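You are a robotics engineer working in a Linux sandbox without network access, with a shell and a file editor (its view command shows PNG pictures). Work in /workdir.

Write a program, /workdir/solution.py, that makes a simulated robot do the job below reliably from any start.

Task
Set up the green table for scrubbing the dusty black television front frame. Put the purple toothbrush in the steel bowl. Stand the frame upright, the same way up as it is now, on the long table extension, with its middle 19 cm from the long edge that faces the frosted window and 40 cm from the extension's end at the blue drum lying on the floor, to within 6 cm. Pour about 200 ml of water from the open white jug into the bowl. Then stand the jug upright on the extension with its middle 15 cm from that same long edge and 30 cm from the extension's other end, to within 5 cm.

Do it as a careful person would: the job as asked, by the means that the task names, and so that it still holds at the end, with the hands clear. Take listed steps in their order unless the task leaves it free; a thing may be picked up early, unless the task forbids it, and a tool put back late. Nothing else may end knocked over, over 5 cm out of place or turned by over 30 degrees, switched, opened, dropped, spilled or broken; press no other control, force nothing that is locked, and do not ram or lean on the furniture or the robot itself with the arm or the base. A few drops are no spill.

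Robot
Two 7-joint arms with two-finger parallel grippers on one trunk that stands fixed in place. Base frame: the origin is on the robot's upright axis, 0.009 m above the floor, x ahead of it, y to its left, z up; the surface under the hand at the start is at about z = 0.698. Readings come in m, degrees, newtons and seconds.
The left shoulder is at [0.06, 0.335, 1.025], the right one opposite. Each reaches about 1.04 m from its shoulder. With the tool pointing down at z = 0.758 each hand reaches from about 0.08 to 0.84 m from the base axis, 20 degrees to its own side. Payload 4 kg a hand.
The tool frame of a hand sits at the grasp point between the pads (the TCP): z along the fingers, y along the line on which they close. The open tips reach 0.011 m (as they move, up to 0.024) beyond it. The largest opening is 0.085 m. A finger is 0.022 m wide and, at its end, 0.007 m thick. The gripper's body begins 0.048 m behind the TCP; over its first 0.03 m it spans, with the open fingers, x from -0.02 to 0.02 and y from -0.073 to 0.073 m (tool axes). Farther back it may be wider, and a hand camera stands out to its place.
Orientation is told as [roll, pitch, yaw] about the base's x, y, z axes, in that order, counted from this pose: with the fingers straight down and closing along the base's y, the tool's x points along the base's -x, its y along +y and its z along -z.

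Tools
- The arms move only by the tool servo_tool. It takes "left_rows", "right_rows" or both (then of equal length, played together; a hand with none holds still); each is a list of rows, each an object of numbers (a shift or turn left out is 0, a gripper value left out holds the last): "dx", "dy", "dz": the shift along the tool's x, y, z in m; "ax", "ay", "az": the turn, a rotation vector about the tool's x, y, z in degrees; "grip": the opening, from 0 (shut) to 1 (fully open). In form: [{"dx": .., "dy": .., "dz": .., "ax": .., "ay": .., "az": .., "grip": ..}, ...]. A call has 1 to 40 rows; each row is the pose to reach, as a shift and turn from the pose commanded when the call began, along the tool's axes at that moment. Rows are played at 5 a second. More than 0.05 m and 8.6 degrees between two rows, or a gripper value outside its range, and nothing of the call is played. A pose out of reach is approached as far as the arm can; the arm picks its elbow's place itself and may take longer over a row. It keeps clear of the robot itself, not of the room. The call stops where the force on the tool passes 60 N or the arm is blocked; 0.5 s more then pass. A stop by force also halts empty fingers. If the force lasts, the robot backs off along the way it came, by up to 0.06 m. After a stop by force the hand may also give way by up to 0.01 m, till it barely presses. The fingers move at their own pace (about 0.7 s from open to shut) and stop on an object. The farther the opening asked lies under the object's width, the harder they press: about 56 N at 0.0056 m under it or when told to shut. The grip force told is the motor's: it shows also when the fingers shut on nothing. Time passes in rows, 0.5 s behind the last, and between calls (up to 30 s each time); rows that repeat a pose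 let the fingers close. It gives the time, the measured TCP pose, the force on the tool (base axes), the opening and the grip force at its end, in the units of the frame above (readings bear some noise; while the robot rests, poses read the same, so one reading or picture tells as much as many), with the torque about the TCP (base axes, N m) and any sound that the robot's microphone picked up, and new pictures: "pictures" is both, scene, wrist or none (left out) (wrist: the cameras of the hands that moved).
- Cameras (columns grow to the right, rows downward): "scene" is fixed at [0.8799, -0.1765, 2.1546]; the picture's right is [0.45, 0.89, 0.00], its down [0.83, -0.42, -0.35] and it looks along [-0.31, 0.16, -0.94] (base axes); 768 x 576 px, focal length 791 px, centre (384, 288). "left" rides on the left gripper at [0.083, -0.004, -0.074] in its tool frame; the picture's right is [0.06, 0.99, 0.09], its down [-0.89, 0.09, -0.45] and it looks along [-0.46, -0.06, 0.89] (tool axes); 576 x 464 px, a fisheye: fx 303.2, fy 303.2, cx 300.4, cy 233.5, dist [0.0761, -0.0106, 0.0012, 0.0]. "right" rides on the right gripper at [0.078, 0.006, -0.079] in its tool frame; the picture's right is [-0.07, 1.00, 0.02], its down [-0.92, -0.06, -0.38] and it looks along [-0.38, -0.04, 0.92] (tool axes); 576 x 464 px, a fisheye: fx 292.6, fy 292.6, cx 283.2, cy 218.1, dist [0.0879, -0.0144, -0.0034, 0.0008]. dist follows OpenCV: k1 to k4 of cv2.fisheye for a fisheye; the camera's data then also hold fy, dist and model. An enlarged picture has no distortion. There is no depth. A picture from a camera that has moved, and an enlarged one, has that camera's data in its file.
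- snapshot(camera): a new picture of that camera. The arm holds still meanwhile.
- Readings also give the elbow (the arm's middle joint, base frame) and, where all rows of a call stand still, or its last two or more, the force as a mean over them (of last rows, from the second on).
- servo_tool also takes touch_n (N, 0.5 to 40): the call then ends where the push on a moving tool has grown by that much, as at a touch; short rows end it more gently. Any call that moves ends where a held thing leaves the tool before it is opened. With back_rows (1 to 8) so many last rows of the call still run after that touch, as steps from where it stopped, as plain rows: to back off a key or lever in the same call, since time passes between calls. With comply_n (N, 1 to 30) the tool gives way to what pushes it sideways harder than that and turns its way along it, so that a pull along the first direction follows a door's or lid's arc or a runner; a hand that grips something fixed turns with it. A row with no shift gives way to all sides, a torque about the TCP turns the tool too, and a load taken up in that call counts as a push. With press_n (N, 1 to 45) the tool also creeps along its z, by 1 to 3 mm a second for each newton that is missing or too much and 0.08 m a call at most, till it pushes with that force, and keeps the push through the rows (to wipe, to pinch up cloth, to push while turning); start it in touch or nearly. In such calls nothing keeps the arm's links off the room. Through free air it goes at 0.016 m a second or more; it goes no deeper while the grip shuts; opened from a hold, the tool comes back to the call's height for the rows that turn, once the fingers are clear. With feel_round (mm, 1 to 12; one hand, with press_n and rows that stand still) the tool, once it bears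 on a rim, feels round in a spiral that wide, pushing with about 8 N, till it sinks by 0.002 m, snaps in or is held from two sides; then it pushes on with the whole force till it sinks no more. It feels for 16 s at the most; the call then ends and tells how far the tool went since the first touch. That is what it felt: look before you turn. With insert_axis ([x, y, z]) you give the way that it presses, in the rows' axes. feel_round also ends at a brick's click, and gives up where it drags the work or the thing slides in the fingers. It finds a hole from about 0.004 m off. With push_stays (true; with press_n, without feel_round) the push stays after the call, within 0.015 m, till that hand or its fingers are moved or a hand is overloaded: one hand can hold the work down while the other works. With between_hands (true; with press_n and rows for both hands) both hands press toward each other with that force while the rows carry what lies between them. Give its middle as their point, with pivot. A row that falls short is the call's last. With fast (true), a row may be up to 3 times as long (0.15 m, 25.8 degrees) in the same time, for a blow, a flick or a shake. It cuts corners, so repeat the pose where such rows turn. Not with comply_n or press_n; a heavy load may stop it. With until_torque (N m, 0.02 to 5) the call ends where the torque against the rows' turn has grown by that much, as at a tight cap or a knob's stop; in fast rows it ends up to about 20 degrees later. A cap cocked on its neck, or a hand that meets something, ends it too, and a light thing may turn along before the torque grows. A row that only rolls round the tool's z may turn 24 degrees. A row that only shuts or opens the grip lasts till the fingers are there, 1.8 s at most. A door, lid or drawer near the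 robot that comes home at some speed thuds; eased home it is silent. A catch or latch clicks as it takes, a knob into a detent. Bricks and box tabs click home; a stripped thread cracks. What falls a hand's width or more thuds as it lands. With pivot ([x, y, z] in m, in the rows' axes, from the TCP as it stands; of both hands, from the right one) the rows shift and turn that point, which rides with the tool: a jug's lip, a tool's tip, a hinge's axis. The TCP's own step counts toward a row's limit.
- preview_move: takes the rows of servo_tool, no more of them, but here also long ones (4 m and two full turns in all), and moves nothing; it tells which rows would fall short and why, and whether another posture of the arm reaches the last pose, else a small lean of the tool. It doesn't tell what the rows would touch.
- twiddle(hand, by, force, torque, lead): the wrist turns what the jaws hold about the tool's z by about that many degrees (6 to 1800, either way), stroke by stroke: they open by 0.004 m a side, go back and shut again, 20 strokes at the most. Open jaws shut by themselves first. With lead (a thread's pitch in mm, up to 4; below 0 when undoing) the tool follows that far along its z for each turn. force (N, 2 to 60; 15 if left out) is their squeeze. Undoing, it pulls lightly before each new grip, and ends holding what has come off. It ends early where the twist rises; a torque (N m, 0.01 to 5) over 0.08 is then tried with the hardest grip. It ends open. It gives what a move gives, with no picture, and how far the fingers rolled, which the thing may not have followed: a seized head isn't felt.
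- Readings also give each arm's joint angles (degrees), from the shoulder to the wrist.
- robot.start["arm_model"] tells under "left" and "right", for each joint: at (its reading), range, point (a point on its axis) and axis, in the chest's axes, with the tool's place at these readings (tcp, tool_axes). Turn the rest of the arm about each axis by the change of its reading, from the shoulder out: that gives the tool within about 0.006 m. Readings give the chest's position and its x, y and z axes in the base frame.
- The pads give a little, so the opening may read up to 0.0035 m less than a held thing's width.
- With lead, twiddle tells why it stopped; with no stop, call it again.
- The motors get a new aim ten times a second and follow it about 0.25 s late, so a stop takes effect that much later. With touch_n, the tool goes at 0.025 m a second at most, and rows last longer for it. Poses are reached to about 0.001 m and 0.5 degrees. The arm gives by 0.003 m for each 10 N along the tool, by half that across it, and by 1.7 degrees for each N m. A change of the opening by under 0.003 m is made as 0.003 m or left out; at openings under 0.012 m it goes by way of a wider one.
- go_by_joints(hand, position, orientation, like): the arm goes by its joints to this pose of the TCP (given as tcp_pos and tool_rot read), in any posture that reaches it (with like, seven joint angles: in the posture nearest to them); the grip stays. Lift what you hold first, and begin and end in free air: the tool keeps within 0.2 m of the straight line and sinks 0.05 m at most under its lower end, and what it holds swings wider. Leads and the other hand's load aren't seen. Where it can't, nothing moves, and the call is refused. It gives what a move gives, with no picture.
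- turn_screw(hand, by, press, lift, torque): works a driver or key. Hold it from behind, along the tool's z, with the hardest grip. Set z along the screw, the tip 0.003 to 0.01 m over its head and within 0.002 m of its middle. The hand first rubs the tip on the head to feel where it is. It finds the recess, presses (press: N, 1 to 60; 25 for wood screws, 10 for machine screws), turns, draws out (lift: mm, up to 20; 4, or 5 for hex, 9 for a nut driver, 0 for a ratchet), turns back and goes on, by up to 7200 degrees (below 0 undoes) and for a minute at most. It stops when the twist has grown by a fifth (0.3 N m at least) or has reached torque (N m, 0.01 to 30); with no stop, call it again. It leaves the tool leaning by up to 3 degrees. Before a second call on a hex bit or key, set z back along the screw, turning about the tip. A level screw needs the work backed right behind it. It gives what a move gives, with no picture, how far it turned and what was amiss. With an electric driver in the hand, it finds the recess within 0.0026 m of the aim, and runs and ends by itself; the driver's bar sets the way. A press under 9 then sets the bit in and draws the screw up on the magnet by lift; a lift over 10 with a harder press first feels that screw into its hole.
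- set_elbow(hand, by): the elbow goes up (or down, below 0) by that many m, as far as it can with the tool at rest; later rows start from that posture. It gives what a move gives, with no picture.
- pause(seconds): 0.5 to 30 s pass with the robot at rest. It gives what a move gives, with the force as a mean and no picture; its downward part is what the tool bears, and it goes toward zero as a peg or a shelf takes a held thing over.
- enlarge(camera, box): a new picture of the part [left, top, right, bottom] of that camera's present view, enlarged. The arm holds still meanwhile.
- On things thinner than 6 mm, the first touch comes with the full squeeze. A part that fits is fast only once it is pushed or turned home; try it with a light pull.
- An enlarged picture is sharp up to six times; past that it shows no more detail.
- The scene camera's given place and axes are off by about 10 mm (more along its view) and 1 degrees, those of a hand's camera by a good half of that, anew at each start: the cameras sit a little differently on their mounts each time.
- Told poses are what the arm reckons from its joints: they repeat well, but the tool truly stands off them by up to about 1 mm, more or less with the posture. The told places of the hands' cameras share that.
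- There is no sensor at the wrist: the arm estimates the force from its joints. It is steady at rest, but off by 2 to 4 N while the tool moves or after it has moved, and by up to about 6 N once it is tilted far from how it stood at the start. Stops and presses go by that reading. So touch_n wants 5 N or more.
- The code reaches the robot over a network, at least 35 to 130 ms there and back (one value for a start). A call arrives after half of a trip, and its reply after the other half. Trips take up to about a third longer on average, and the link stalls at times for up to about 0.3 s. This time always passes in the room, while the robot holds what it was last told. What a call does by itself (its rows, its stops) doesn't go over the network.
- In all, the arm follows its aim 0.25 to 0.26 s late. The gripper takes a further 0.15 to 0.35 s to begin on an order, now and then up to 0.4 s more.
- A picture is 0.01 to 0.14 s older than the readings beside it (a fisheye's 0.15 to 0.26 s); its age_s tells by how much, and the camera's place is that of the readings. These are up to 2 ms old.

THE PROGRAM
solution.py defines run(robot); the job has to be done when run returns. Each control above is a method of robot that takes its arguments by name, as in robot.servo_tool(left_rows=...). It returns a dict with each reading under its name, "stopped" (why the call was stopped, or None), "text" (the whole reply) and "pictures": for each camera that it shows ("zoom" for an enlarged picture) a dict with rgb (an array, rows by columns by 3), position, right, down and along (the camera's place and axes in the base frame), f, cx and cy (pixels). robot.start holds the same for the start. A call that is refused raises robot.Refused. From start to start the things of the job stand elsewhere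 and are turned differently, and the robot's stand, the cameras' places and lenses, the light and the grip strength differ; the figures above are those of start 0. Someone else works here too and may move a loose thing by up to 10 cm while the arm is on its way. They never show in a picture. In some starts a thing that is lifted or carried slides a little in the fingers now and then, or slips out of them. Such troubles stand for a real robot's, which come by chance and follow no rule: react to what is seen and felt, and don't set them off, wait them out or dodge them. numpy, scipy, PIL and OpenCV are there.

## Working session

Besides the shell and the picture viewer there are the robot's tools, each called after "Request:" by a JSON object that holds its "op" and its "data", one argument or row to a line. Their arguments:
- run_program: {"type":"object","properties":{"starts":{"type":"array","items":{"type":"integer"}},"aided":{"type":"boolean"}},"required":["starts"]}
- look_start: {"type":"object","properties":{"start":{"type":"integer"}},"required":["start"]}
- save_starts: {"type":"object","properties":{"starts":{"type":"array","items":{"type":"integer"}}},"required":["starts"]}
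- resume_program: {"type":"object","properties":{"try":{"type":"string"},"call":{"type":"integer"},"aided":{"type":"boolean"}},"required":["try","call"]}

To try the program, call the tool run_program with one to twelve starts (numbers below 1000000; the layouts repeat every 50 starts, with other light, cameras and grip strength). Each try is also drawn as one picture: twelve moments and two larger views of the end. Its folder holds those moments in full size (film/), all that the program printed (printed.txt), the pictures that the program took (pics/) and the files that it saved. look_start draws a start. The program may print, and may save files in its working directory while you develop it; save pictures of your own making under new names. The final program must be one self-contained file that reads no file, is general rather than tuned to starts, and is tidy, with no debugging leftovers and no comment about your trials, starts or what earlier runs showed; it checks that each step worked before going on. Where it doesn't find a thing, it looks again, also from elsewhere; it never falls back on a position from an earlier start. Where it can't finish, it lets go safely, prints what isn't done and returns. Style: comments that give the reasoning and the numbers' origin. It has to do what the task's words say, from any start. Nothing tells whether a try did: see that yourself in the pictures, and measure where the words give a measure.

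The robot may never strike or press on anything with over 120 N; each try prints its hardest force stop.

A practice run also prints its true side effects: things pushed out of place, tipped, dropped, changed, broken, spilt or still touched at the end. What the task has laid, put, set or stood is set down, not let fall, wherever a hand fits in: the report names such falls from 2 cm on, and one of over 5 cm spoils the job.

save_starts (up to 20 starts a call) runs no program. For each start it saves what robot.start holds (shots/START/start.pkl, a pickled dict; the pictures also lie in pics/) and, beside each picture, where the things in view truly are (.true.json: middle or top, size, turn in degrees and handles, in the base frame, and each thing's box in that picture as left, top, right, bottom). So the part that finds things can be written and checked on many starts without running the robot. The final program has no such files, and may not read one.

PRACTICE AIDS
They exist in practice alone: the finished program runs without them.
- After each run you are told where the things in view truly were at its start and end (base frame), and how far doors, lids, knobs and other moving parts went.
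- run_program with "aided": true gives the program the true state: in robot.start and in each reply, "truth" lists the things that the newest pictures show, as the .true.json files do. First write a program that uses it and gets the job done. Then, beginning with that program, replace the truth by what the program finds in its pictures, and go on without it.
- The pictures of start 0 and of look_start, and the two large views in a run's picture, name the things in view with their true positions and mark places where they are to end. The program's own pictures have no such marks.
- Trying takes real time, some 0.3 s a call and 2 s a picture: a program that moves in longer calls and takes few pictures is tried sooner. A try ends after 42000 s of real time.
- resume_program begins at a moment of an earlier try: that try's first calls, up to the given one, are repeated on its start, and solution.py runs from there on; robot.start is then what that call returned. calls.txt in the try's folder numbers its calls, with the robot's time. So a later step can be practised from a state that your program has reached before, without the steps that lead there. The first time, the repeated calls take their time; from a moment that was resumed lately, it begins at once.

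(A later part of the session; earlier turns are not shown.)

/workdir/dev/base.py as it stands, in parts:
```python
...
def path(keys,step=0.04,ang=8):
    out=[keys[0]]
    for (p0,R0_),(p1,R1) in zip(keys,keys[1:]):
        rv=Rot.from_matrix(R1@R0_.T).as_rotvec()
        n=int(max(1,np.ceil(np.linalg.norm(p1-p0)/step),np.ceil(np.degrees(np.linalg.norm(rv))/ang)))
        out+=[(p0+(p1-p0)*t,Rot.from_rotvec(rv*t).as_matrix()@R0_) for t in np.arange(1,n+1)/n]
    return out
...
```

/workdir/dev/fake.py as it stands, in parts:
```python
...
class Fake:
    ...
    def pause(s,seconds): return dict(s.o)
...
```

View /tmp/a.png

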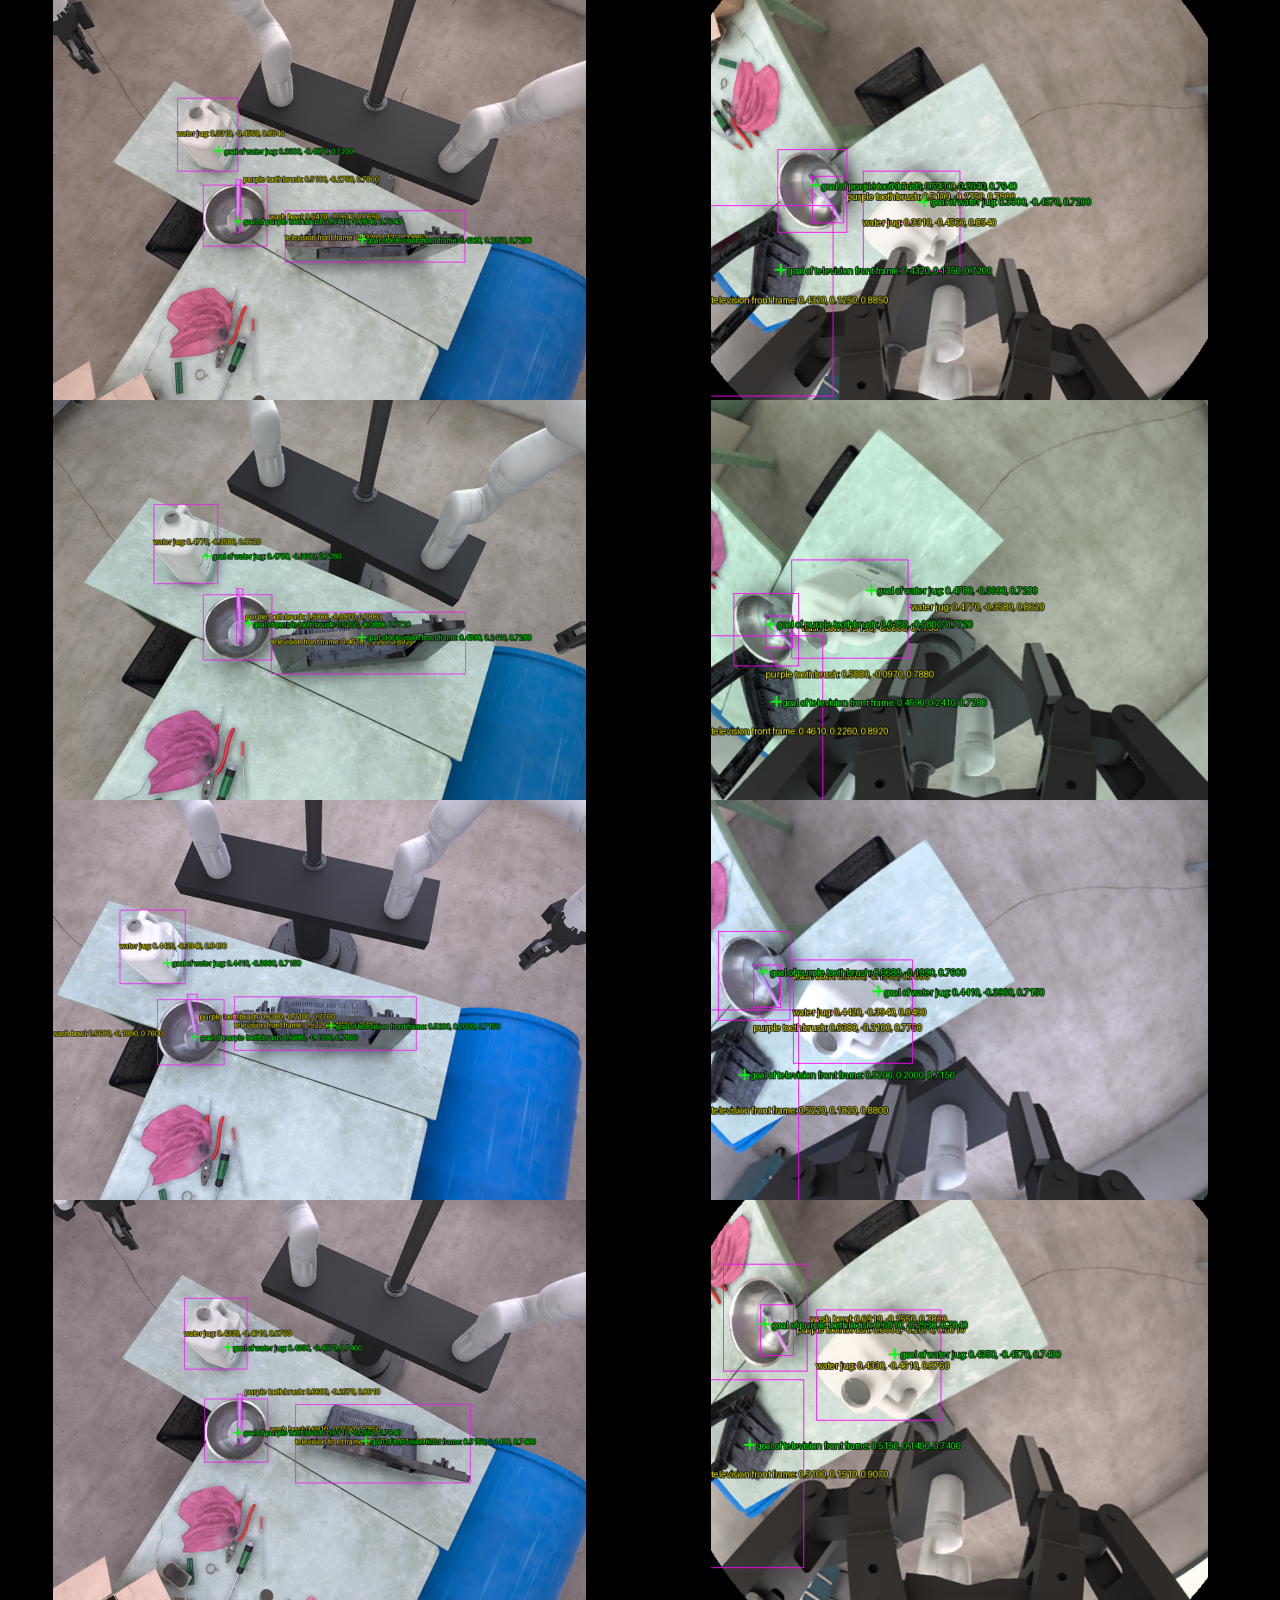

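View /tmp/b.png

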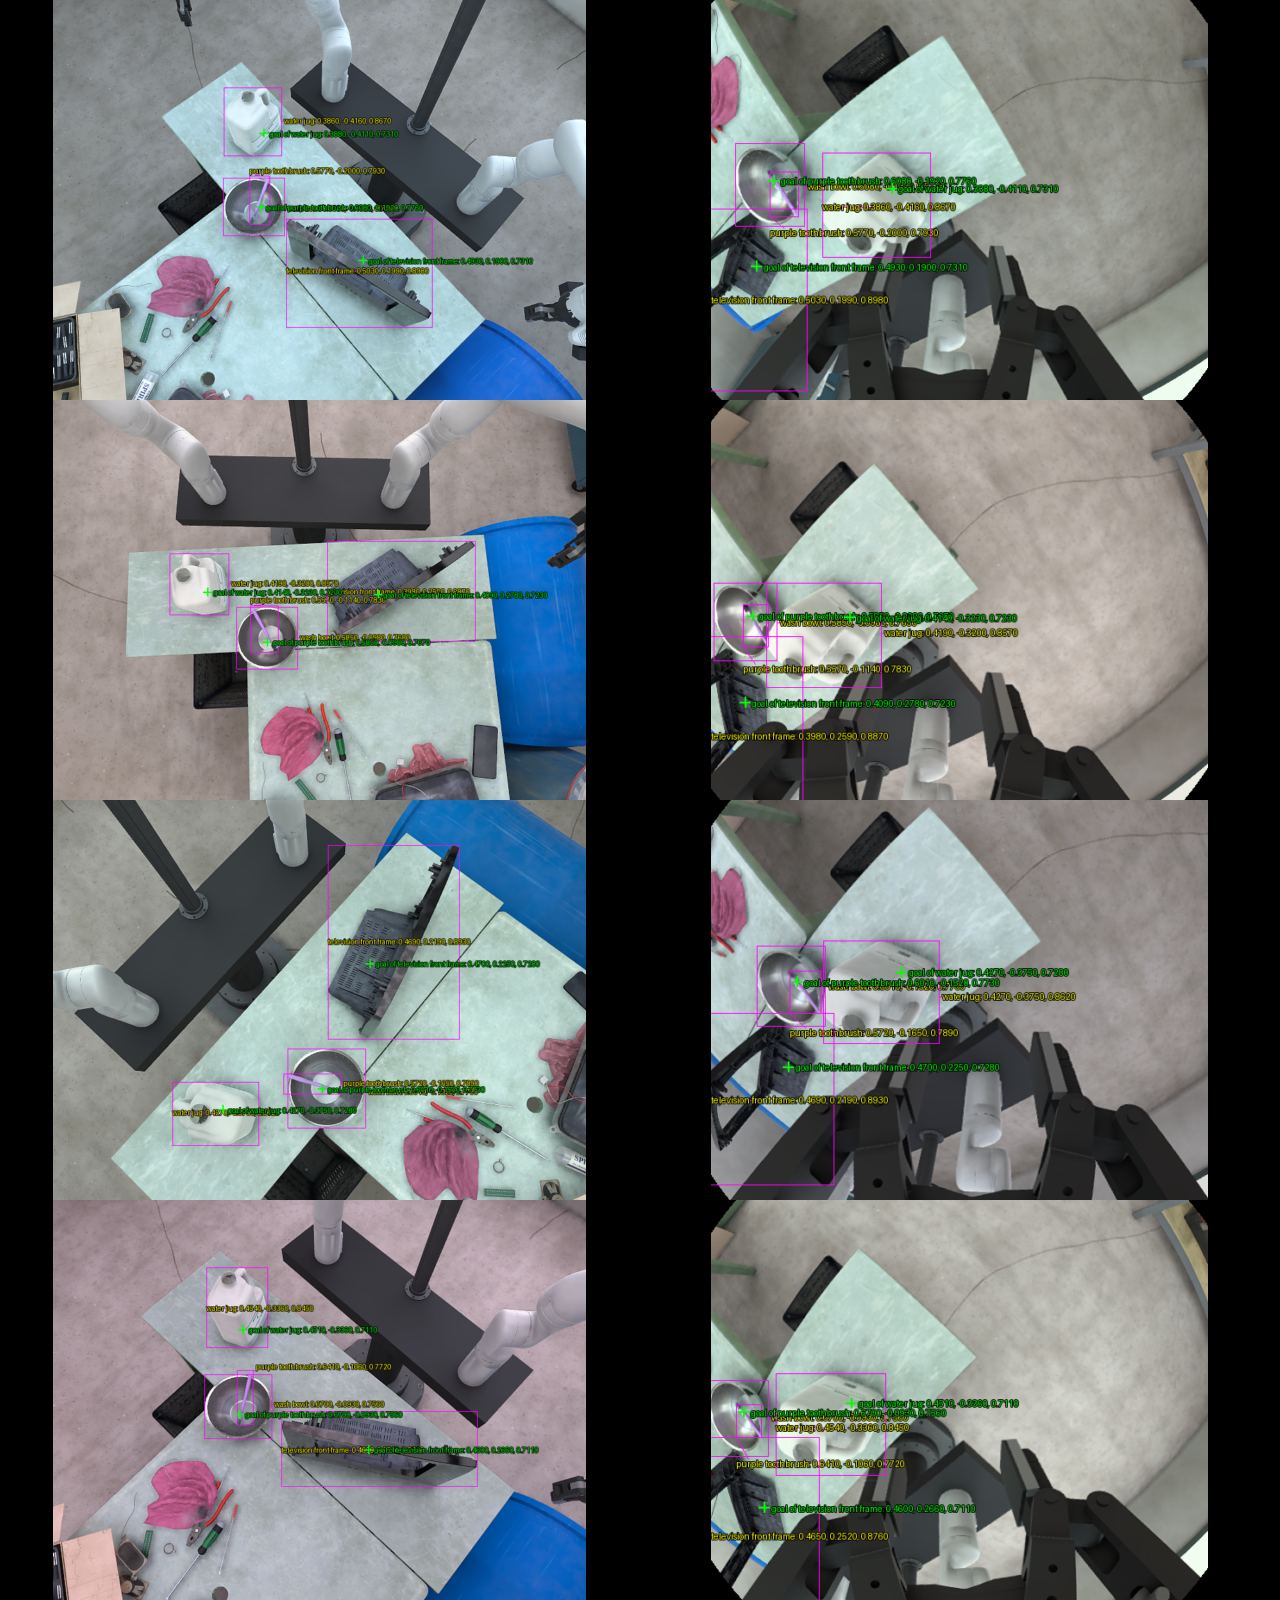

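View /tmp/c.png

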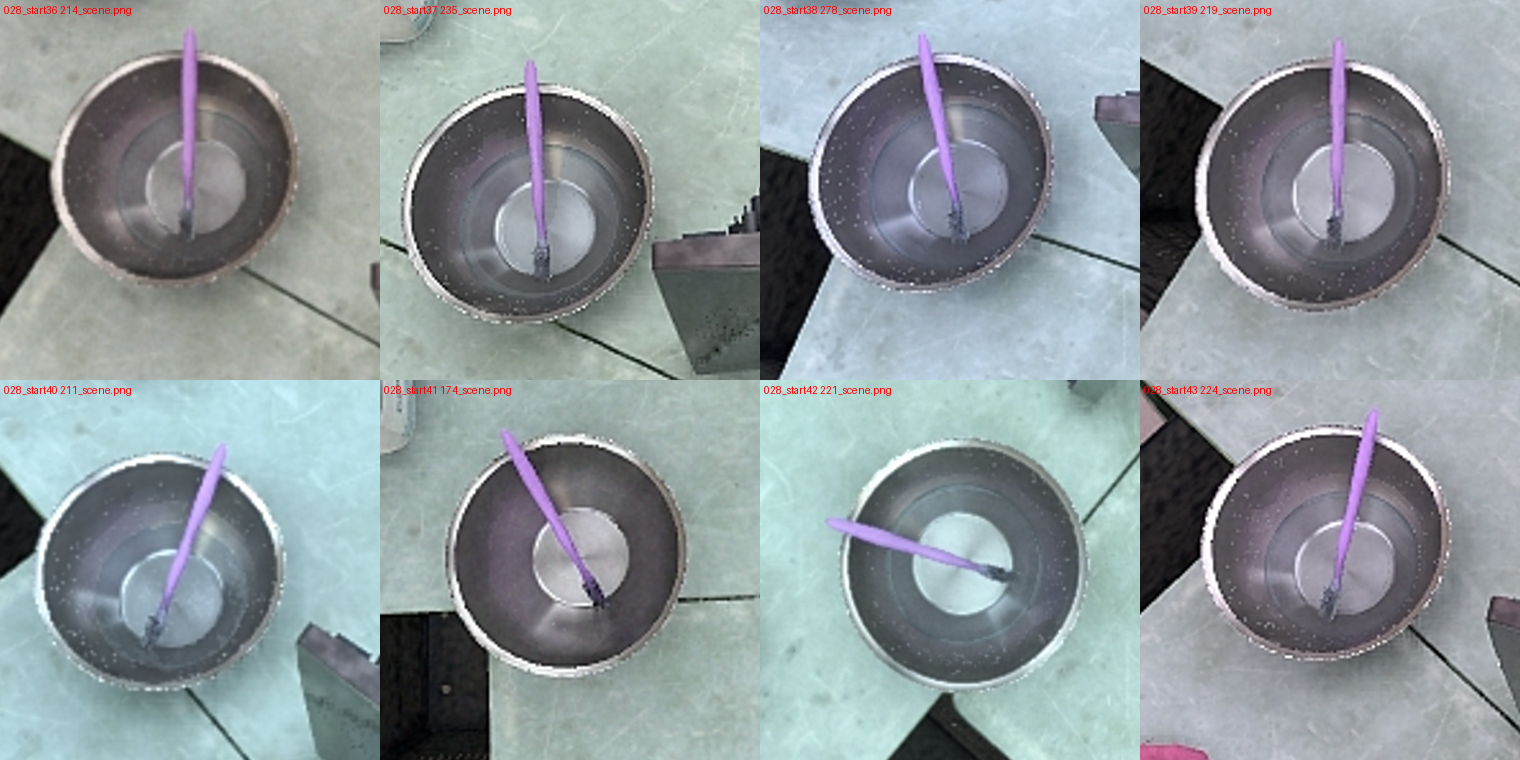

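```bash
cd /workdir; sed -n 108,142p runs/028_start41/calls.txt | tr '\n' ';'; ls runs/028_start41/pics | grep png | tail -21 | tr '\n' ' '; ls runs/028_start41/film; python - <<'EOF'
import glob
from PIL import Image,ImageDraw
fs=sorted(glob.glob('/workdir/runs/028_start41/pics/*.png'))[-15:-3]
W=Image.new('RGB',(3*520,4*400))
for i,f in enumerate(fs):
    im=Image.open(f).convert('RGB').resize((520,400)); ImageDraw.Draw(im).text((4,4),f.split('/')[-1],fill=(255,255,0)); W.paste(im,((i%3)*520,(i//3)*400))
W.save('/tmp/a.png')
EOF
```

```text
108 218.3 s snapshot;109 218.3 s snapshot;110 222.1 s servo_tool;111 222.2 s snapshot;112 222.3 s snapshot;113 222.3 s snapshot;114 230.9 s servo_tool;115 230.9 s snapshot;116 231.0 s snapshot;117 231.1 s snapshot;118 236.5 s servo_tool;119 243.1 s pause;120 243.1 s snapshot;121 243.2 s snapshot;122 243.3 s snapshot;123 246.0 s servo_tool;124 247.1 s pause;125 248.2 s pause;126 249.2 s pause;127 249.3 s snapshot;128 249.4 s snapshot;129 249.5 s snapshot;130 252.4 s servo_tool;131 253.5 s pause;132 254.6 s pause;133 255.7 s pause;134 256.7 s pause;135 261.8 s servo_tool;136 264.1 s servo_tool;137 264.2 s snapshot;138 264.3 s snapshot;139 264.4 s snapshot;140 271.6 s servo_tool;141 275.8 s servo_tool;142 277.6 s servo_tool;129_left.png 130_right.png 131_scene.png 133_left.png 134_right.png 135_scene.png 137_left.png 138_right.png 139_scene.png 142_left.png 143_right.png 144_scene.png 149_left.png 150_right.png 151_scene.png 160_left.png 161_right.png 162_scene.png 172_left.png 173_right.png 174_scene.png 00_0s.png
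01_25s.png
02_44s.png
03_85s.png
04_106s.png
05_121s.png
06_140s.png
07_175s.png
08_206s.png
09_231s.png
10_264s.png
11_290s.png
```

View /tmp/a.png

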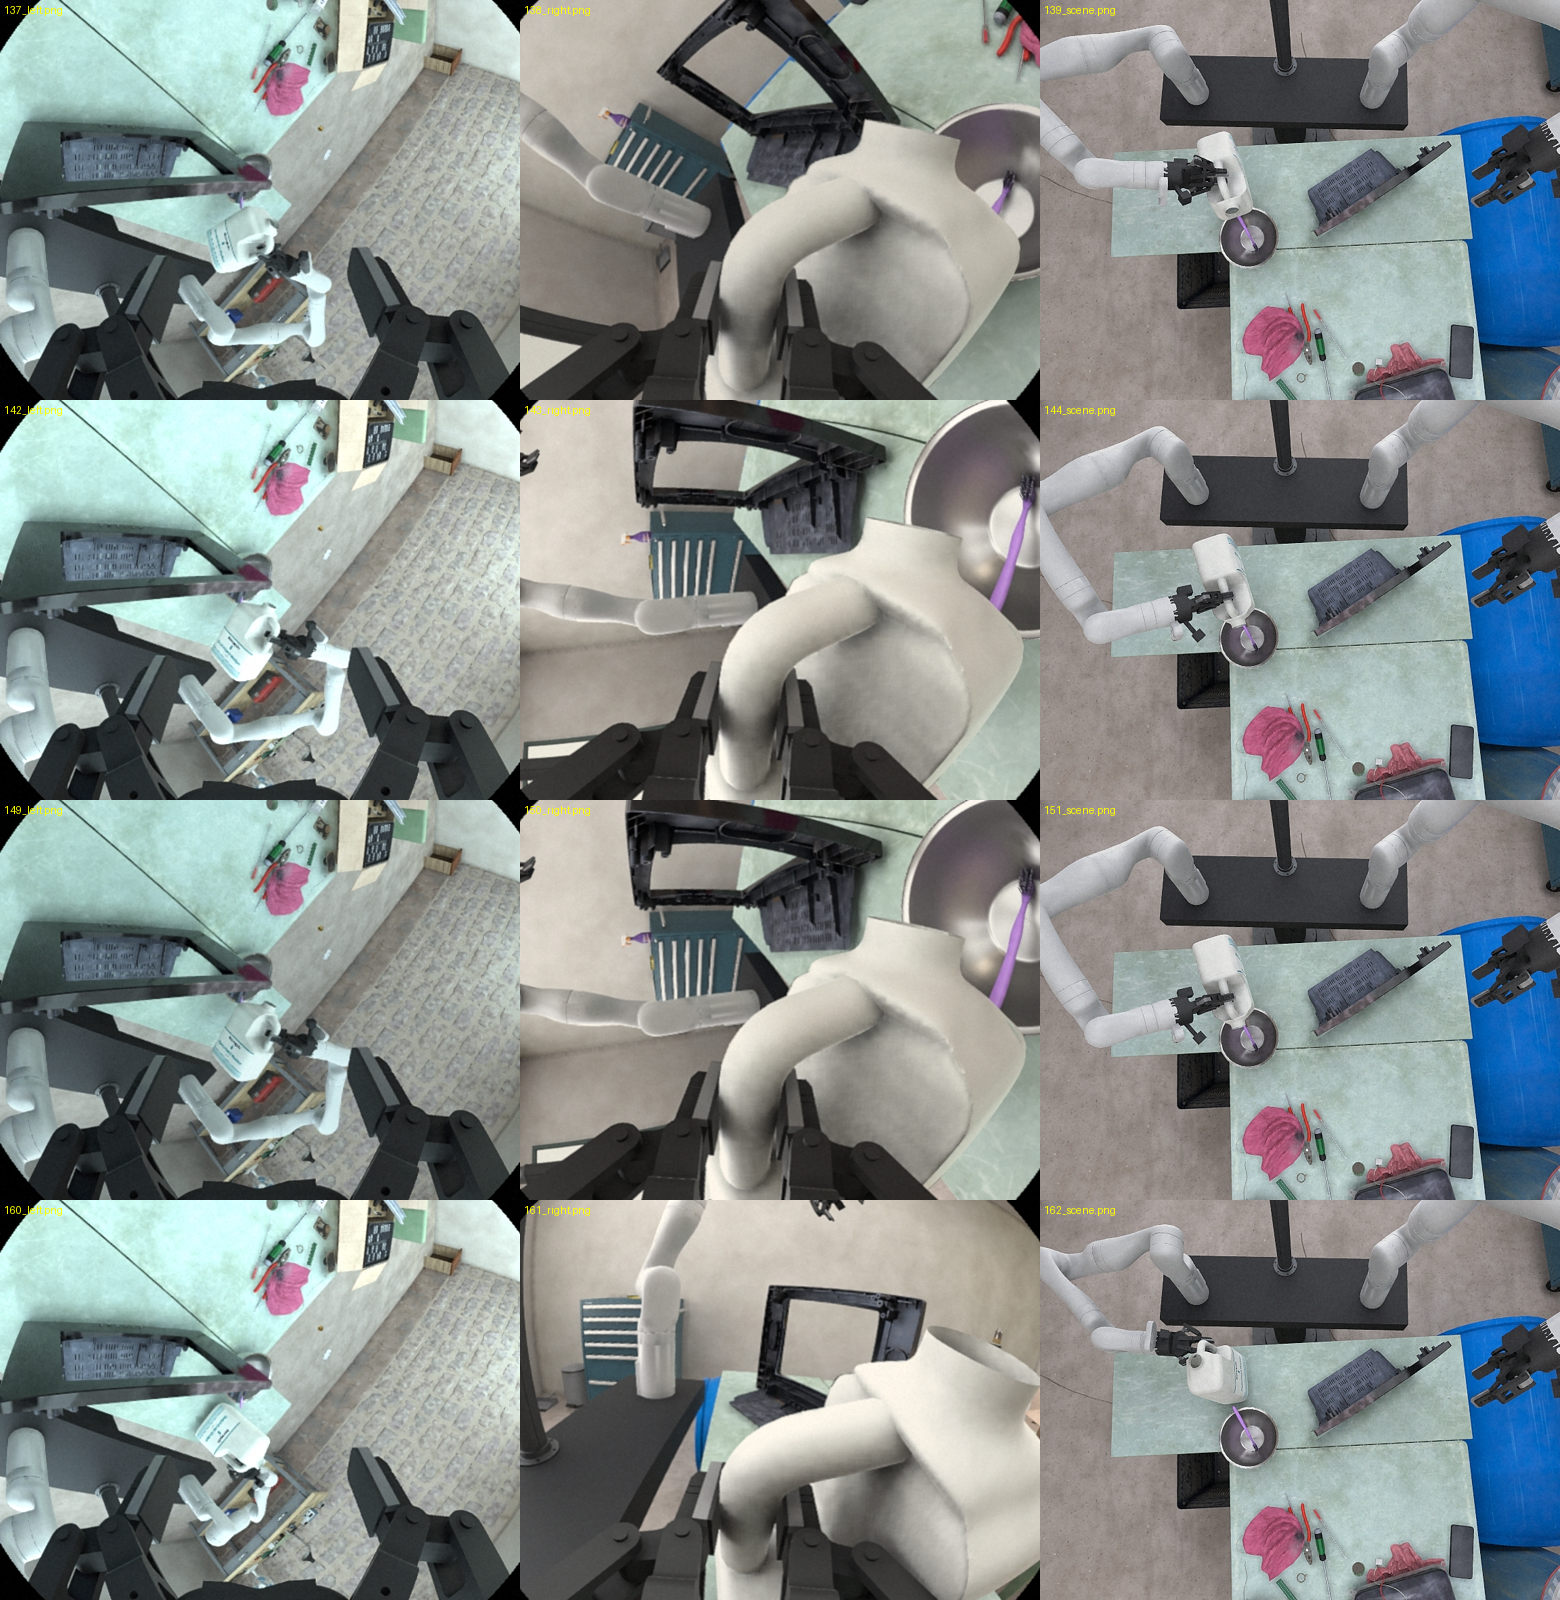

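```bash
cd /workdir && cat dev/trace.py; cat > solution.py <<'EOF'
def run(robot):
    def show(r):
        print(r["clock"], [r.get("right_"+k) for k in ("mean force","ft_force","moment","tcp_pos","tool_rot","gripper_width","gripper_force")], r.get("stopped"))
    show(robot.start)
    for i in range(7):
        r = robot.pause(seconds=0.5); show(r)
        if i == 0: print(r["text"])
    robot.snapshot(camera="right")
    p = robot.enlarge(camera="scene", box=[250, 300, 370, 390])["pictures"]["zoom"]
    print({k: (v.shape if k == "rgb" else v) for k, v in p.items()})
EOF
```

```text
# ---- development tracing (not part of the final program)
import pickle as _pickle, traceback as _tb, time as _time
np.set_printoptions(suppress=True, linewidth=220, precision=4)
_run = run
def run(robot):
    log = open("log.txt", "w"); times = open("times.txt", "w"); kept = []; truth = {}; state = {"n": 0, "clock": 0}
    def note(*a): print("%3d %5.1f" % (state["n"], state["clock"]), *a, file=log, flush=True)
    globals()["note"] = note
    def take_truth(o):
        t = o.get("truth")
        if t:
            for x in (t.get("things", t) if isinstance(t, dict) else t): truth[x["name"].split()[-1]] = dict(x, n=state["n"])
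    take_truth(robot.start)
    class Proxy:
        start, Refused = robot.start, robot.Refused
        def __getattr__(self, name):
            def f(**kw):
                state["n"] += 1; t_call = _time.time()
                if t_call - t_start > 20000: raise RuntimeError("real time cutoff")
                try: o = getattr(robot, name)(**kw)
                except robot.Refused as e:
                    note("REFUSED", name, e); raise
                print(state["n"], name, "%.2f %.1f" % (o.get("clock", state["clock"]) - state["clock"], _time.time() - t_call), file=times, flush=True)
                state["clock"] = o.get("clock", state["clock"]); take_truth(o)
                side = kw.get("hand") or ("left" if "left_rows" in kw else "right")
                if name in ("snapshot", "enlarge"):
                    p = dict(list(o["pictures"].values())[0]); p["rgb"] = cv2.imencode(".png", np.asarray(p["rgb"], np.uint8))[1]
                    kept.append(dict(n=state["n"], pic=p, cam=kw["camera"], o=state.get("o"), truth=dict(truth), held=(lambda h: h and (h.shape.name, h.thing.pose, h.thing.scale))(state["bench"].hold), things={t.shape.name: (t.pose, t.scale) for t in state["bench"].things.values()}))
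                else:
                    state["o"] = {k: v for k, v in o.items() if k not in ("pictures", "text", "truth")}
                    odd = [l[:150] for l in o["text"].splitlines() if any(w in l for w in ("reach", "sound", "heard", "thud"))]
                    note(name[:5], side[0], len(kw.get(side + "_rows", "")), o[side + "_tcp_pos"], "F", o[side + "_ft_force"], "w", o[side + "_gripper_width"], o[side + "_gripper_force"],
                         np.round(o[side + "_joint angles"]).astype(int), ("STOP " + o["stopped"]) if o["stopped"] else "", *odd)
                    if name == "pause" and state.get("since"):
                        note("FF", o["clock"], np.degrees(np.arccos(state["bench"].hold.thing.pose[1][2, 2])).round(), o["right_mean force"][2], state["since"])
                return o
            return f
    spot, choose, init, _settle = Bench.spot, Bench.choose, Bench.__init__, settle
    def settle_(c, v):
        t, m = _settle(c, v); state["match"] = m; return t, m
    globals()["settle"] = settle_
    def err(t):
        T = truth.get(t.shape.name.split()[-1])
        if not T: return ""
        c = t.point([0, 0, T["size"][2] / 2 / t.scale])
        return "err %s yaw %.1f tilt %s (n%d)" % (np.round(1000 * (c - T["centre"])), 0 if t.shape.round else wrap(t.yaw - T["yaw"]), "%s/%.0f" % (T["tilt"], np.degrees(np.arccos(min(1, t.pose[1][2, 2])))), T["n"])
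    globals()["err"] = err
    def spot_(self, shape, views, anywhere=False):
        state["match"] = 0; t0 = _time.process_time(); r = spot(self, shape, views, anywhere); t = self.things.get(shape)
        note("SPOT", shape.name, r, "m%.2f" % state["match"], *([t.foot[:2], "%.1f s%.3f" % (t.yaw, t.scale), err(t)] if t else []), "%.1fs" % (_time.process_time() - t0)); return r
    def choose_(self, ways, *a, **k):
        c, w, q = r = choose(self, ways, *a, **k); note("WAY", "%.2f" % c, *([w[1].side, q.round()] if w else [])); return r
    def init_(self, r): init(self, r); state["bench"] = self
    Bench.spot, Bench.choose, Bench.__init__ = spot_, choose_, init_
    _refine, _let_run, _resight = refine, let_run, Hold.resight
    def refine_(*a, **k):
        t, m = _refine(*a, **k)
        if m > state.get("match", 0): state["match"], state["fit"] = m, t
        return t, m
    def resight_(self, **k):
        state["match"] = 0; t0 = self.thing; r = _resight(self, **k); note("RESIGHT %.2f apart %.3f" % (state["match"], state["fit"].apart(t0)), "was", err(t0), "fit", err(state["fit"])); return r
    def let_run_(bench, hold):
        state["since"] = bench.readings["clock"] - 0.35
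        try: r = _let_run(bench, hold)
        finally: state["since"] = None
        note("POURED %.0f to come %.0f" % (bench.poured, r)); return r
    globals().update(refine=refine_, let_run=let_run_); Hold.resight = resight_
    def trouble(self, *a): note("TROUBLE", *a); Exception.__init__(self, *a)
    Trouble.__init__ = trouble
    t_start = _time.time()
    try: _run(Proxy())
    except Exception: print(_tb.format_exc()[-900:])
    b = state["bench"]; note("REAL %.0f s, cpu %.0f s" % (_time.time() - t_start, _time.process_time()))
    _pickle.dump(dict(views=kept, z=b.z, errors=b.errors, colours=b.colours, ext=b.extension and vars(b.extension)), open("trace.pkl", "wb"))
```

Request:
{"op": "resume_program", "data": {
  "try": "028_start41",
  "call": 130
}}

```text
start 41: the program ran to its end; ended at 260 s after 9 calls; force stops 0; side effects: water jug tipped; water jug is still touched; picture: runs/029_start41/film.png
truly, at the start (base frame, m): purple toothbrush middle [0.738, 0.127, 0.73], turned 28.0 degrees; wash bowl middle [0.582, -0.1, 0.768], turned -176.0 degrees; television front frame middle [0.711, 0.351, 0.887], turned -67.0 degrees; table extension top [0.427, 0.029, 0.723], turned -86.0 degrees; water jug middle [0.332, -0.105, 0.857], turned -88.0 degrees
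truly, at the end (base frame, m): purple toothbrush middle [0.557, -0.114, 0.783], turned 28.0 degrees; wash bowl middle [0.585, -0.098, 0.768], turned -176.0 degrees; television front frame middle [0.398, 0.259, 0.887], turned -55.0 degrees; table extension top [0.427, 0.029, 0.723], turned -86.0 degrees; water jug middle [0.454, -0.15, 0.935], turned 110.0 degrees
truly, parts that move: pliers handle turns from 0 (shut) to 32 (open) degrees: 0.1 at the start, 0.1 to 0.1 on the way, 0.1 at the end; television channel up key slides from 0 (shut) to 2 (open) mm: -0 at the start, -0 to -0 on the way, -0 at the end
252.4 [None, [-1.8, 0.3, -10.0], [0.14, -1.06, -0.2], [0.4933, -0.133, 1.0068], [-63.5, -4.2, -159.2], 0.0241, 30.2] None
253.5 [[-1.79, 0.93, -10.26], [-1.8, 1.0, -10.2], [0.19, -0.98, -0.14], [0.4932, -0.1328, 1.0073], [-63.4, -4.1, -159.2], 0.0241, 29.9] None
clock: 253.5
left_tcp_pos: [0.4946, 0.4234, 1.2984]
left_tool_rot: [40.0, -13.7, -128.4]
left_ft_force: [-0.2, 1.7, 0.0]
left_mean force: [-0.24, 1.74, 0.02]
left_moment: [-0.19, -0.1, -0.02]
left_gripper_width: 0.0853
left_gripper_force: 0.0
left_joint angles: [-39.9, 15.0, 0.0, 57.0, -43.9, 106.0, -30.1]
left_elbow: [0.1402, 0.4039, 1.431]
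right_tcp_pos: [0.4932, -0.1328, 1.0073]
right_tool_rot: [-63.4, -4.1, -159.2]
right_ft_force: [-1.8, 1.0, -10.2]
right_mean force: [-1.79, 0.93, -10.26]
right_moment: [0.19, -0.98, -0.14]
right_gripper_width: 0.0241
right_gripper_force: 29.9
right_joint angles: [-35.2, 58.7, -60.0, 81.2, -14.9, 74.6, 10.5]
right_elbow: [0.347, -0.5419, 1.248]
chest position: [0.0, -0.0002, 1.0247]
chest axes: [[1.0, 0.0, -0.0001], [0.0, 1.0, 0.0001], [0.0001, -0.0001, 1.0]]
254.6 [[-1.8, 0.94, -10.25], [-1.8, 1.5, -10.3], [0.28, -0.63, 0.01], [0.4931, -0.133, 1.0075], [-63.5, -4.2, -159.2], 0.0244, 30.1] None
255.7 [[-1.41, 0.35, -10.63], [-1.5, -0.3, -10.5], [0.26, -0.74, -0.49], [0.4933, -0.1329, 1.0072], [-63.5, -4.1, -159.2], 0.0241, 29.3] None
256.7 [[-2.12, -0.1, -10.36], [-2.6, -0.2, -10.2], [0.32, -0.88, -0.39], [0.4931, -0.1332, 1.0071], [-63.5, -4.5, -159.2], 0.0241, 29.9] None
257.8 [[-2.57, -0.18, -10.33], [-2.6, -0.2, -10.3], [0.39, -0.87, -0.44], [0.4932, -0.1332, 1.0072], [-63.5, -4.4, -159.2], 0.0241, 29.4] None
258.9 [[-2.63, -0.2, -10.34], [-2.6, -0.2, -10.3], [0.4, -0.87, -0.44], [0.4933, -0.1332, 1.0072], [-63.5, -4.4, -159.2], 0.0241, 29.7] None
259.9 [[-2.63, -0.2, -10.33], [-2.6, -0.2, -10.3], [0.39, -0.87, -0.44], [0.4933, -0.1332, 1.0072], [-63.5, -4.4, -159.2], 0.0241, 29.8] None
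{'position': array([0.6224, 0.0743, 1.9293]), 'right': array([-0.0217,  0.9998,  0.    ]), 'down': array([ 0.9879,  0.0215, -0.1536]), 'along': array([-0.1535, -0.0033, -0.9881]), 'f': 3207.2, 'cx': 857.6, 'cy': -76.8, 'age_s': 0.11, 'rgb': (576, 768, 3)}
```

```bash
cd /workdir && cp dev/final_v1.py solution.py; ls runs | grep -E '^02[2-5]' | tr '\n' ' '; cat > dev/rests.py <<'EOF'
import glob,re,numpy as np,sys
def rests(pat):
    out=[]
    for f in sorted(glob.glob('runs/%s/log.txt'%pat)):
        cur=None; F=None
        for l in open(f):
            w=l.split()
            if len(w)>2 and w[2] in('servo','pause'):
                m=re.findall(r'\[([^\]]*)\]',l); F=np.array(eval(m[1])); P=np.array(eval(m[0]))
                if w[2]=='servo': F0=F; cur=None
            if len(w)>2 and w[2]=='FF':
                if cur is None: cur=dict(run=f.split('/')[1],n=int(w[0]),tilt=float(w[4]),t=[],z=[],F=[],F0=F0); out.append(cur)
                cur['t'].append(float(w[3])-.25-float(w[6])); cur['z'].append(float(w[5])); cur['F'].append(F)
            if len(w)>2 and w[2]=='POURED' and out: out[-1]['poured']=float(w[3]); out[-1]['come']=float(w[6])
    return out
if __name__=='__main__':
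    for r in rests(sys.argv[1]):
        F=np.array([r['F0']]+r['F']); h=np.linalg.norm(np.diff(F[:,:2],axis=0),axis=1)
        print(r['run'][:3],r['run'][9:],int(r['tilt']),'dz',' '.join('%d'%round(x/.00981) for x in np.diff(r['z'])),'| h',' '.join('%d'%round(10*x) for x in h),'|',r.get('poured'),r.get('come'))
EOF
python dev/rests.py '025*'
```

```text
022_start57 022_start60 022_start61 022_start66 022_start68 022_start77 023_start52 023_start57 023_start60 023_start61 023_start73 023_start77 024_start1 024_start13 024_start14 024_start17 024_start3 024_start4 024_start5 024_start8 025_start100 025_start103 025_start104 025_start106 025_start109 025_start112 025_start114 025_start119 025_start120 025_start122 025_start124 025_start129 025 100 94 dz 0 -2 | h 1 1 2 | 0.0 0.0
025 100 97 dz 1 1 | h 5 3 2 | 0.0 0.0
025 100 99 dz -3 -2 -1 -2 -1 | h 3 1 1 1 1 1 | 0.0 0.0
025 100 102 dz -1 1 | h 3 1 1 | 0.0 0.0
025 100 104 dz 2 0 | h 7 2 2 | 0.0 0.0
025 100 107 dz 16 17 9 10 7 | h 5 1 1 2 0 2 | 88.0 22.0
025 100 109 dz 19 18 13 12 8 5 | h 2 0 1 1 1 0 1 | 201.0 23.0
025 103 89 dz -2 1 | h 6 0 0 | 0.0 0.0
025 103 91 dz 0 -1 | h 1 1 0 | 0.0 0.0
025 103 94 dz 1 -2 | h 4 1 0 | 0.0 0.0
025 103 96 dz 8 0 1 | h 18 0 0 0 | 0.0 0.0
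025 103 98 dz -12 0 -1 | h 9 1 1 1 | 0.0 0.0
025 103 101 dz -1 0 | h 3 0 0 | 0.0 0.0
025 103 104 dz -7 -2 -1 0 -1 | h 4 1 1 1 0 1 | 0.0 0.0
025 103 106 dz 5 4 2 0 1 | h 2 1 1 1 1 0 | 19.0 3.0
025 103 108 dz -3 18 13 11 9 | h 3 1 1 1 1 1 | 138.0 22.0
025 103 110 dz 14 10 9 9 | h 4 2 1 1 1 | 202.0 23.0
025 104 96 dz 1 0 | h 1 1 1 | 0.0 0.0
025 104 98 dz -7 -1 3 2 -1 | h 9 2 1 1 2 1 | 10.0 2.0
025 104 100 dz -1 -2 2 | h 1 2 1 2 | 10.0 0.0
025 104 103 dz 0 2 | h 4 2 3 | 10.0 0.0
025 104 105 dz 5 4 5 4 2 | h 1 1 2 3 3 1 | 41.0 7.0
025 104 108 dz 29 19 17 14 12 8 9 9 2 6 | h 2 2 1 2 2 1 2 0 2 2 2 | 201.0 20.0
025 106 95 dz 10 -1 -1 | h 6 2 1 1 | 0.0 0.0
025 106 98 dz -3 -1 -1 | h 2 1 1 2 | 0.0 0.0
025 106 100 dz -1 0 | h 1 1 1 | 0.0 0.0
025 106 103 dz -1 0 | h 2 1 0 | 0.0 0.0
025 106 105 dz 8 5 4 1 3 | h 2 2 2 1 0 1 | 33.0 5.0
025 106 108 dz 29 21 15 12 12 8 9 5 4 5 | h 11 4 1 2 1 0 1 1 1 1 0 | None None
025 109 96 dz -1 0 | h 5 2 3 | 0.0 0.0
025 109 91 dz 3 -1 -3 6 -2 | h 4 2 1 4 2 2 | 4.0 1.0
025 109 94 dz 1 2 -1 | h 6 2 1 2 | 4.0 0.0
025 109 96 dz 2 0 | h 5 4 3 | 4.0 0.0
025 109 99 dz 4 19 -3 -1 2 | h 9 5 2 2 3 1 | 4.0 0.0
025 109 93 dz -1 0 | h 2 1 2 | 4.0 0.0
025 109 96 dz -1 0 | h 2 2 1 | 4.0 0.0
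025 109 98 dz -2 5 0 -2 0 | h 4 3 3 2 3 5 | 8.0 1.0
025 112 98 dz -1 -1 | h 2 1 1 | 0.0 0.0
025 112 99 dz 0 0 | h 2 1 1 | 0.0 0.0
025 112 103 dz 14 13 10 7 8 | h 2 2 1 1 1 1 | 77.0 21.0
025 112 105 dz 12 14 12 10 7 7 6 6 6 6 3 4 2 | h 13 1 2 2 1 1 0 1 0 0 0 0 1 1 | 200.0 15.0
025 114 97 dz -2 3 1 -1 -4 | h 3 3 3 3 1 1 | 0.0 0.0
025 114 94 dz 2 2 1 -1 -1 | h 4 4 2 1 1 1 | 6.0 1.0
025 114 97 dz -4 3 -1 -1 0 | h 2 2 0 1 4 3 | 6.0 0.0
025 114 99 dz -1 0 | h 3 4 4 | 6.0 0.0
025 114 102 dz 5 10 6 9 4 | h 4 4 2 2 3 1 | 73.0 15.0
025 114 104 dz 18 19 14 8 9 8 4 7 5 7 -1 | h 5 3 3 1 1 1 1 1 2 4 1 2 | 201.0 12.0
025 119 96 dz -1 1 | h 2 3 1 | 0.0 0.0
025 119 99 dz -1 -1 | h 5 3 3 | 0.0 0.0
025 119 102 dz -2 0 | h 1 0 1 | 0.0 0.0
025 119 104 dz 0 -3 0 1 -3 | h 1 2 2 4 2 1 | 0.0 0.0
025 119 107 dz 8 3 1 5 1 | h 1 2 0 2 2 1 | 27.0 5.0
025 119 109 dz 20 13 11 7 7 | h 6 2 2 1 3 0 | 116.0 14.0
025 119 111 dz 20 16 7 | h 3 3 2 4 | None None
025 120 96 dz -2 -1 1 | h 3 1 1 1 | 0.0 0.0
025 120 99 dz 5 0 0 | h 3 2 4 2 | 0.0 0.0
025 120 101 dz 2 3 2 2 2 | h 6 4 3 3 1 2 | 17.0 4.0
025 120 104 dz 25 16 14 13 13 | h 3 2 2 1 2 2 | 131.0 38.0
025 120 105 dz 9 8 7 6 5 3 5 3 7 0 | h 5 2 1 2 3 3 2 3 0 3 1 | 200.0 11.0
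025 122 98 dz -2 1 | h 4 2 1 | 0.0 0.0
025 122 101 dz -1 1 | h 0 1 0 | 0.0 0.0
025 122 103 dz 8 -3 4 0 3 | h 5 0 1 1 0 1 | 15.0 3.0
025 122 106 dz 8 5 5 6 3 | h 2 0 1 0 0 0 | 56.0 11.0
025 122 109 dz 28 17 15 12 8 7 7 5 4 5 3 3 1 4 | h 4 1 1 0 0 0 0 0 0 0 0 0 0 0 0 | 197.0 7.0
025 124 92 dz -2 -1 0 | h 1 2 3 1 | 0.0 0.0
025 124 84 dz -5 -2 -3 1 1 | h 1 0 1 1 1 1 | 0.0 0.0
025 124 87 dz -1 0 | h 1 1 2 | 0.0 0.0
025 124 89 dz 2 2 1 2 0 | h 9 1 0 1 1 1 | 12.0 2.0
025 124 92 dz 20 16 11 10 8 | h 2 3 3 1 1 0 | 108.0 23.0
025 124 95 dz 35 | h 7 1 | None None
025 129 96 dz -2 1 | h 4 1 1 | 0.0 0.0
025 129 99 dz 2 1 0 | h 1 1 1 0 | 0.0 0.0
025 129 101 dz 2 -1 | h 2 1 1 | 0.0 0.0
025 129 104 dz 11 8 6 8 5 | h 2 1 1 1 1 0 | 56.0 16.0
025 129 106 dz 21 14 12 11 10 | h 8 1 0 1 1 1 | 154.0 30.0
025 129 107 dz 11 11 | h 3 1 1 | 201.0 28.0
```

```bash
cd /workdir && python dev/rests.py '022*' | awk -F'|' '{split($3,a," "); if (a[1]>0) print}'; echo; python - <<'EOF'
import sys; sys.path.insert(0,'dev')
from rests import *
R=[r for p in ('016*','017*','022*','023*','024*','025*') for r in rests(p) if len(r['z'])>=3]
print(len(R),'rests',sum(len(r['z']) for r in R),'readings')
for r in R:
    d=np.diff(r['z'])/.00981; F=np.array([r['F0']]+r['F']); h=np.linalg.norm(np.diff(F[:,:2],axis=0),axis=1)
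    if (len(d)>2 and abs(np.diff(d[1:])).max()>11) or h[2:].max()>.55:
        print(r['run'][:3],r['run'][9:],int(r['tilt']),'dz',' '.join('%d'%round(x) for x in d),'| h',' '.join('%d'%round(10*x) for x in h),'|',r.get('poured'),r.get('come'))
EOF
cat dev/level.py | head -60; ls runs/022_start66/pics | tail -12
```

```text
022 57 96 dz -1 8 2 -1 -1 | h 3 1 1 2 1 2 | 15.0 2.0
022 57 98 dz 2 1 -3 0 -1 | h 4 3 4 1 2 2 | 15.0 0.0
022 57 101 dz -1 -2 4 -2 1 | h 2 0 1 1 1 1 | 16.0 0.0
022 57 104 dz 8 2 -2 | h 6 1 0 1 | 16.0 0.0
022 57 106 dz 6 0 1 | h 4 2 3 2 | 16.0 0.0
022 57 108 dz 2 -4 1 1 4 | h 2 4 3 2 1 1 | 18.0 0.0
022 57 111 dz 10 10 9 7 6 | h 10 1 2 0 1 1 | 82.0 20.0
022 57 113 dz 13 12 10 9 4 | h 2 1 1 3 3 1 | 158.0 20.0
022 57 114 dz 7 9 4 6 8 | h 1 0 0 1 1 1 | 207.0 16.0
022 60 104 dz 19 2 6 -2 1 | h 4 4 4 1 3 2 | 18.0 3.0
022 60 107 dz 18 15 8 8 8 | h 3 1 1 2 4 2 | 104.0 18.0
022 60 109 dz 18 18 13 6 12 | h 1 2 1 1 0 3 | 205.0 23.0
022 61 99 dz 1 3 1 -1 2 | h 3 1 0 1 1 1 | 9.0 2.0
022 61 101 dz -45 5 5 0 5 | h 5 3 1 0 0 1 | 40.0 6.0
022 61 104 dz 13 9 8 8 10 | h 4 3 2 1 3 3 | 108.0 24.0
022 61 106 dz 22 17 10 9 12 | h 0 1 2 1 2 3 | 208.0 26.0
022 66 105 dz 5 3 2 4 0 | h 4 2 2 1 1 1 | 22.0 4.0
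022 66 108 dz 20 18 12 12 10 | h 1 3 3 2 0 1 | 128.0 33.0
022 66 108 dz 10 9 8 7 7 4 1 4 | h 1 1 3 1 1 1 1 1 0 | 199.0 11.0
022 68 107 dz 11 6 5 3 2 | h 20 1 1 1 1 1 | 44.0 5.0
022 68 109 dz 19 14 12 7 9 | h 5 1 1 1 1 0 | 136.0 20.0
022 68 110 dz 11 7 8 4 7 | h 2 1 0 0 1 1 | 190.0 14.0
022 77 106 dz 8 5 6 5 2 | h 0 1 0 0 1 0 | 40.0 9.0
022 77 108 dz 18 15 11 10 7 | h 3 2 1 1 0 0 | 134.0 25.0
022 77 109 dz 12 9 7 6 7 5 | h 2 1 1 0 0 0 0 | 198.0 16.0

exec(open('dev/lib.py').read())
from scipy.interpolate import PchipInterpolator
ims=[]
for f in sorted(glob.glob('runs/%s*/trace.pkl'%sys.argv[1])):
    D=pickle.load(open(f,'rb')); views=[]
    for k in (D['views'][-3],D['views'][-1]):
        p=dict(k['pic']); p['rgb']=cv2.imdecode(p['rgb'],1); v=View(p,k['cam'],k['o']); v.correct(D['errors'][v.camera]); v.free[:]=1; views.append(v)
    b=Thing(BOWL,*k['things']['bowl']); b,m=refine(b,views,standing,3)
    # each view gets its own small slide so that the bowl's own rings fit it exactly
    bs=[refine(b,[v],lambda t,x:t.at(shifted(t.pose,np.r_[x,0])),2,(0.0015,0.0007))[0] for v in views]
    R,Zs=np.arange(.055,.082,.0004),np.arange(.008,.04,.0004); S=np.zeros((len(R),len(Zs)))
    for v,t in zip(views,bs):
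        F=field_for(v,t,0.0006)
        for i,r in enumerate(R):
            for j,z in enumerate(Zs):
                px=v.pixels(t.point(circle(r,z,120))); run=np.roll(px,-1,0)-np.roll(px,1,0); a=2*np.arctan2(run[:,0],-run[:,1])
                S[i,j]+=np.vdot(sample(F,px),np.c_[np.cos(a),np.sin(a)])/240
    i,j=np.unravel_index(S.argmax(),S.shape); r,z=R[i],Zs[j]
    zz=np.linspace(.002,z,100); cone=np.interp(zz,[.002,z],[.043,r]); bul=.043+(r-.043)*((zz-.002)/(z-.002))**.5
    print(f[5:-10],'s%.3f r %.4f z %.4f score %.2f'%(b.scale,r,z,S.max()),'ml cone %.0f, rounded %.0f'%tuple(1e6*b.scale**3*np.pi*np.trapezoid(q**2,zz) for q in (cone,bul)))
    v,t=views[1],bs[1]; im=np.ascontiguousarray(v.rgb[...,::-1].astype(np.uint8))
    for q in v.pixels(t.point(np.vstack([circle(r,z,24),circle(.043,.002,24),circle(.092,.09,24)]))): cv2.circle(im,tuple(int(x) for x in q.round()),2,(0,0,255),-1)
    ims.append(cv2.resize(im,(450,450),interpolation=cv2.INTER_AREA))
cv2.imwrite('/tmp/a.png',np.hstack(ims[1:4]))
241_right.json
241_right.png
242_scene.json
242_scene.png
245_scene.json
245_scene.png
246_zoom.json
246_zoom.png
247_right.json
247_right.png
248_zoom.json
248_zoom.pngTraceback (most recent call last):
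  File "<stdin>", line 3, in <module>
  File "/workdir/dev/rests.py", line 14, in rests
    if len(w)>2 and w[2]=='POURED' and out: out[-1]['poured']=float(w[3]); out[-1]['come']=float(w[6])
                                                              ~~~~~^^^^^^
ValueError: could not convert string to float: '[26.8113'
```

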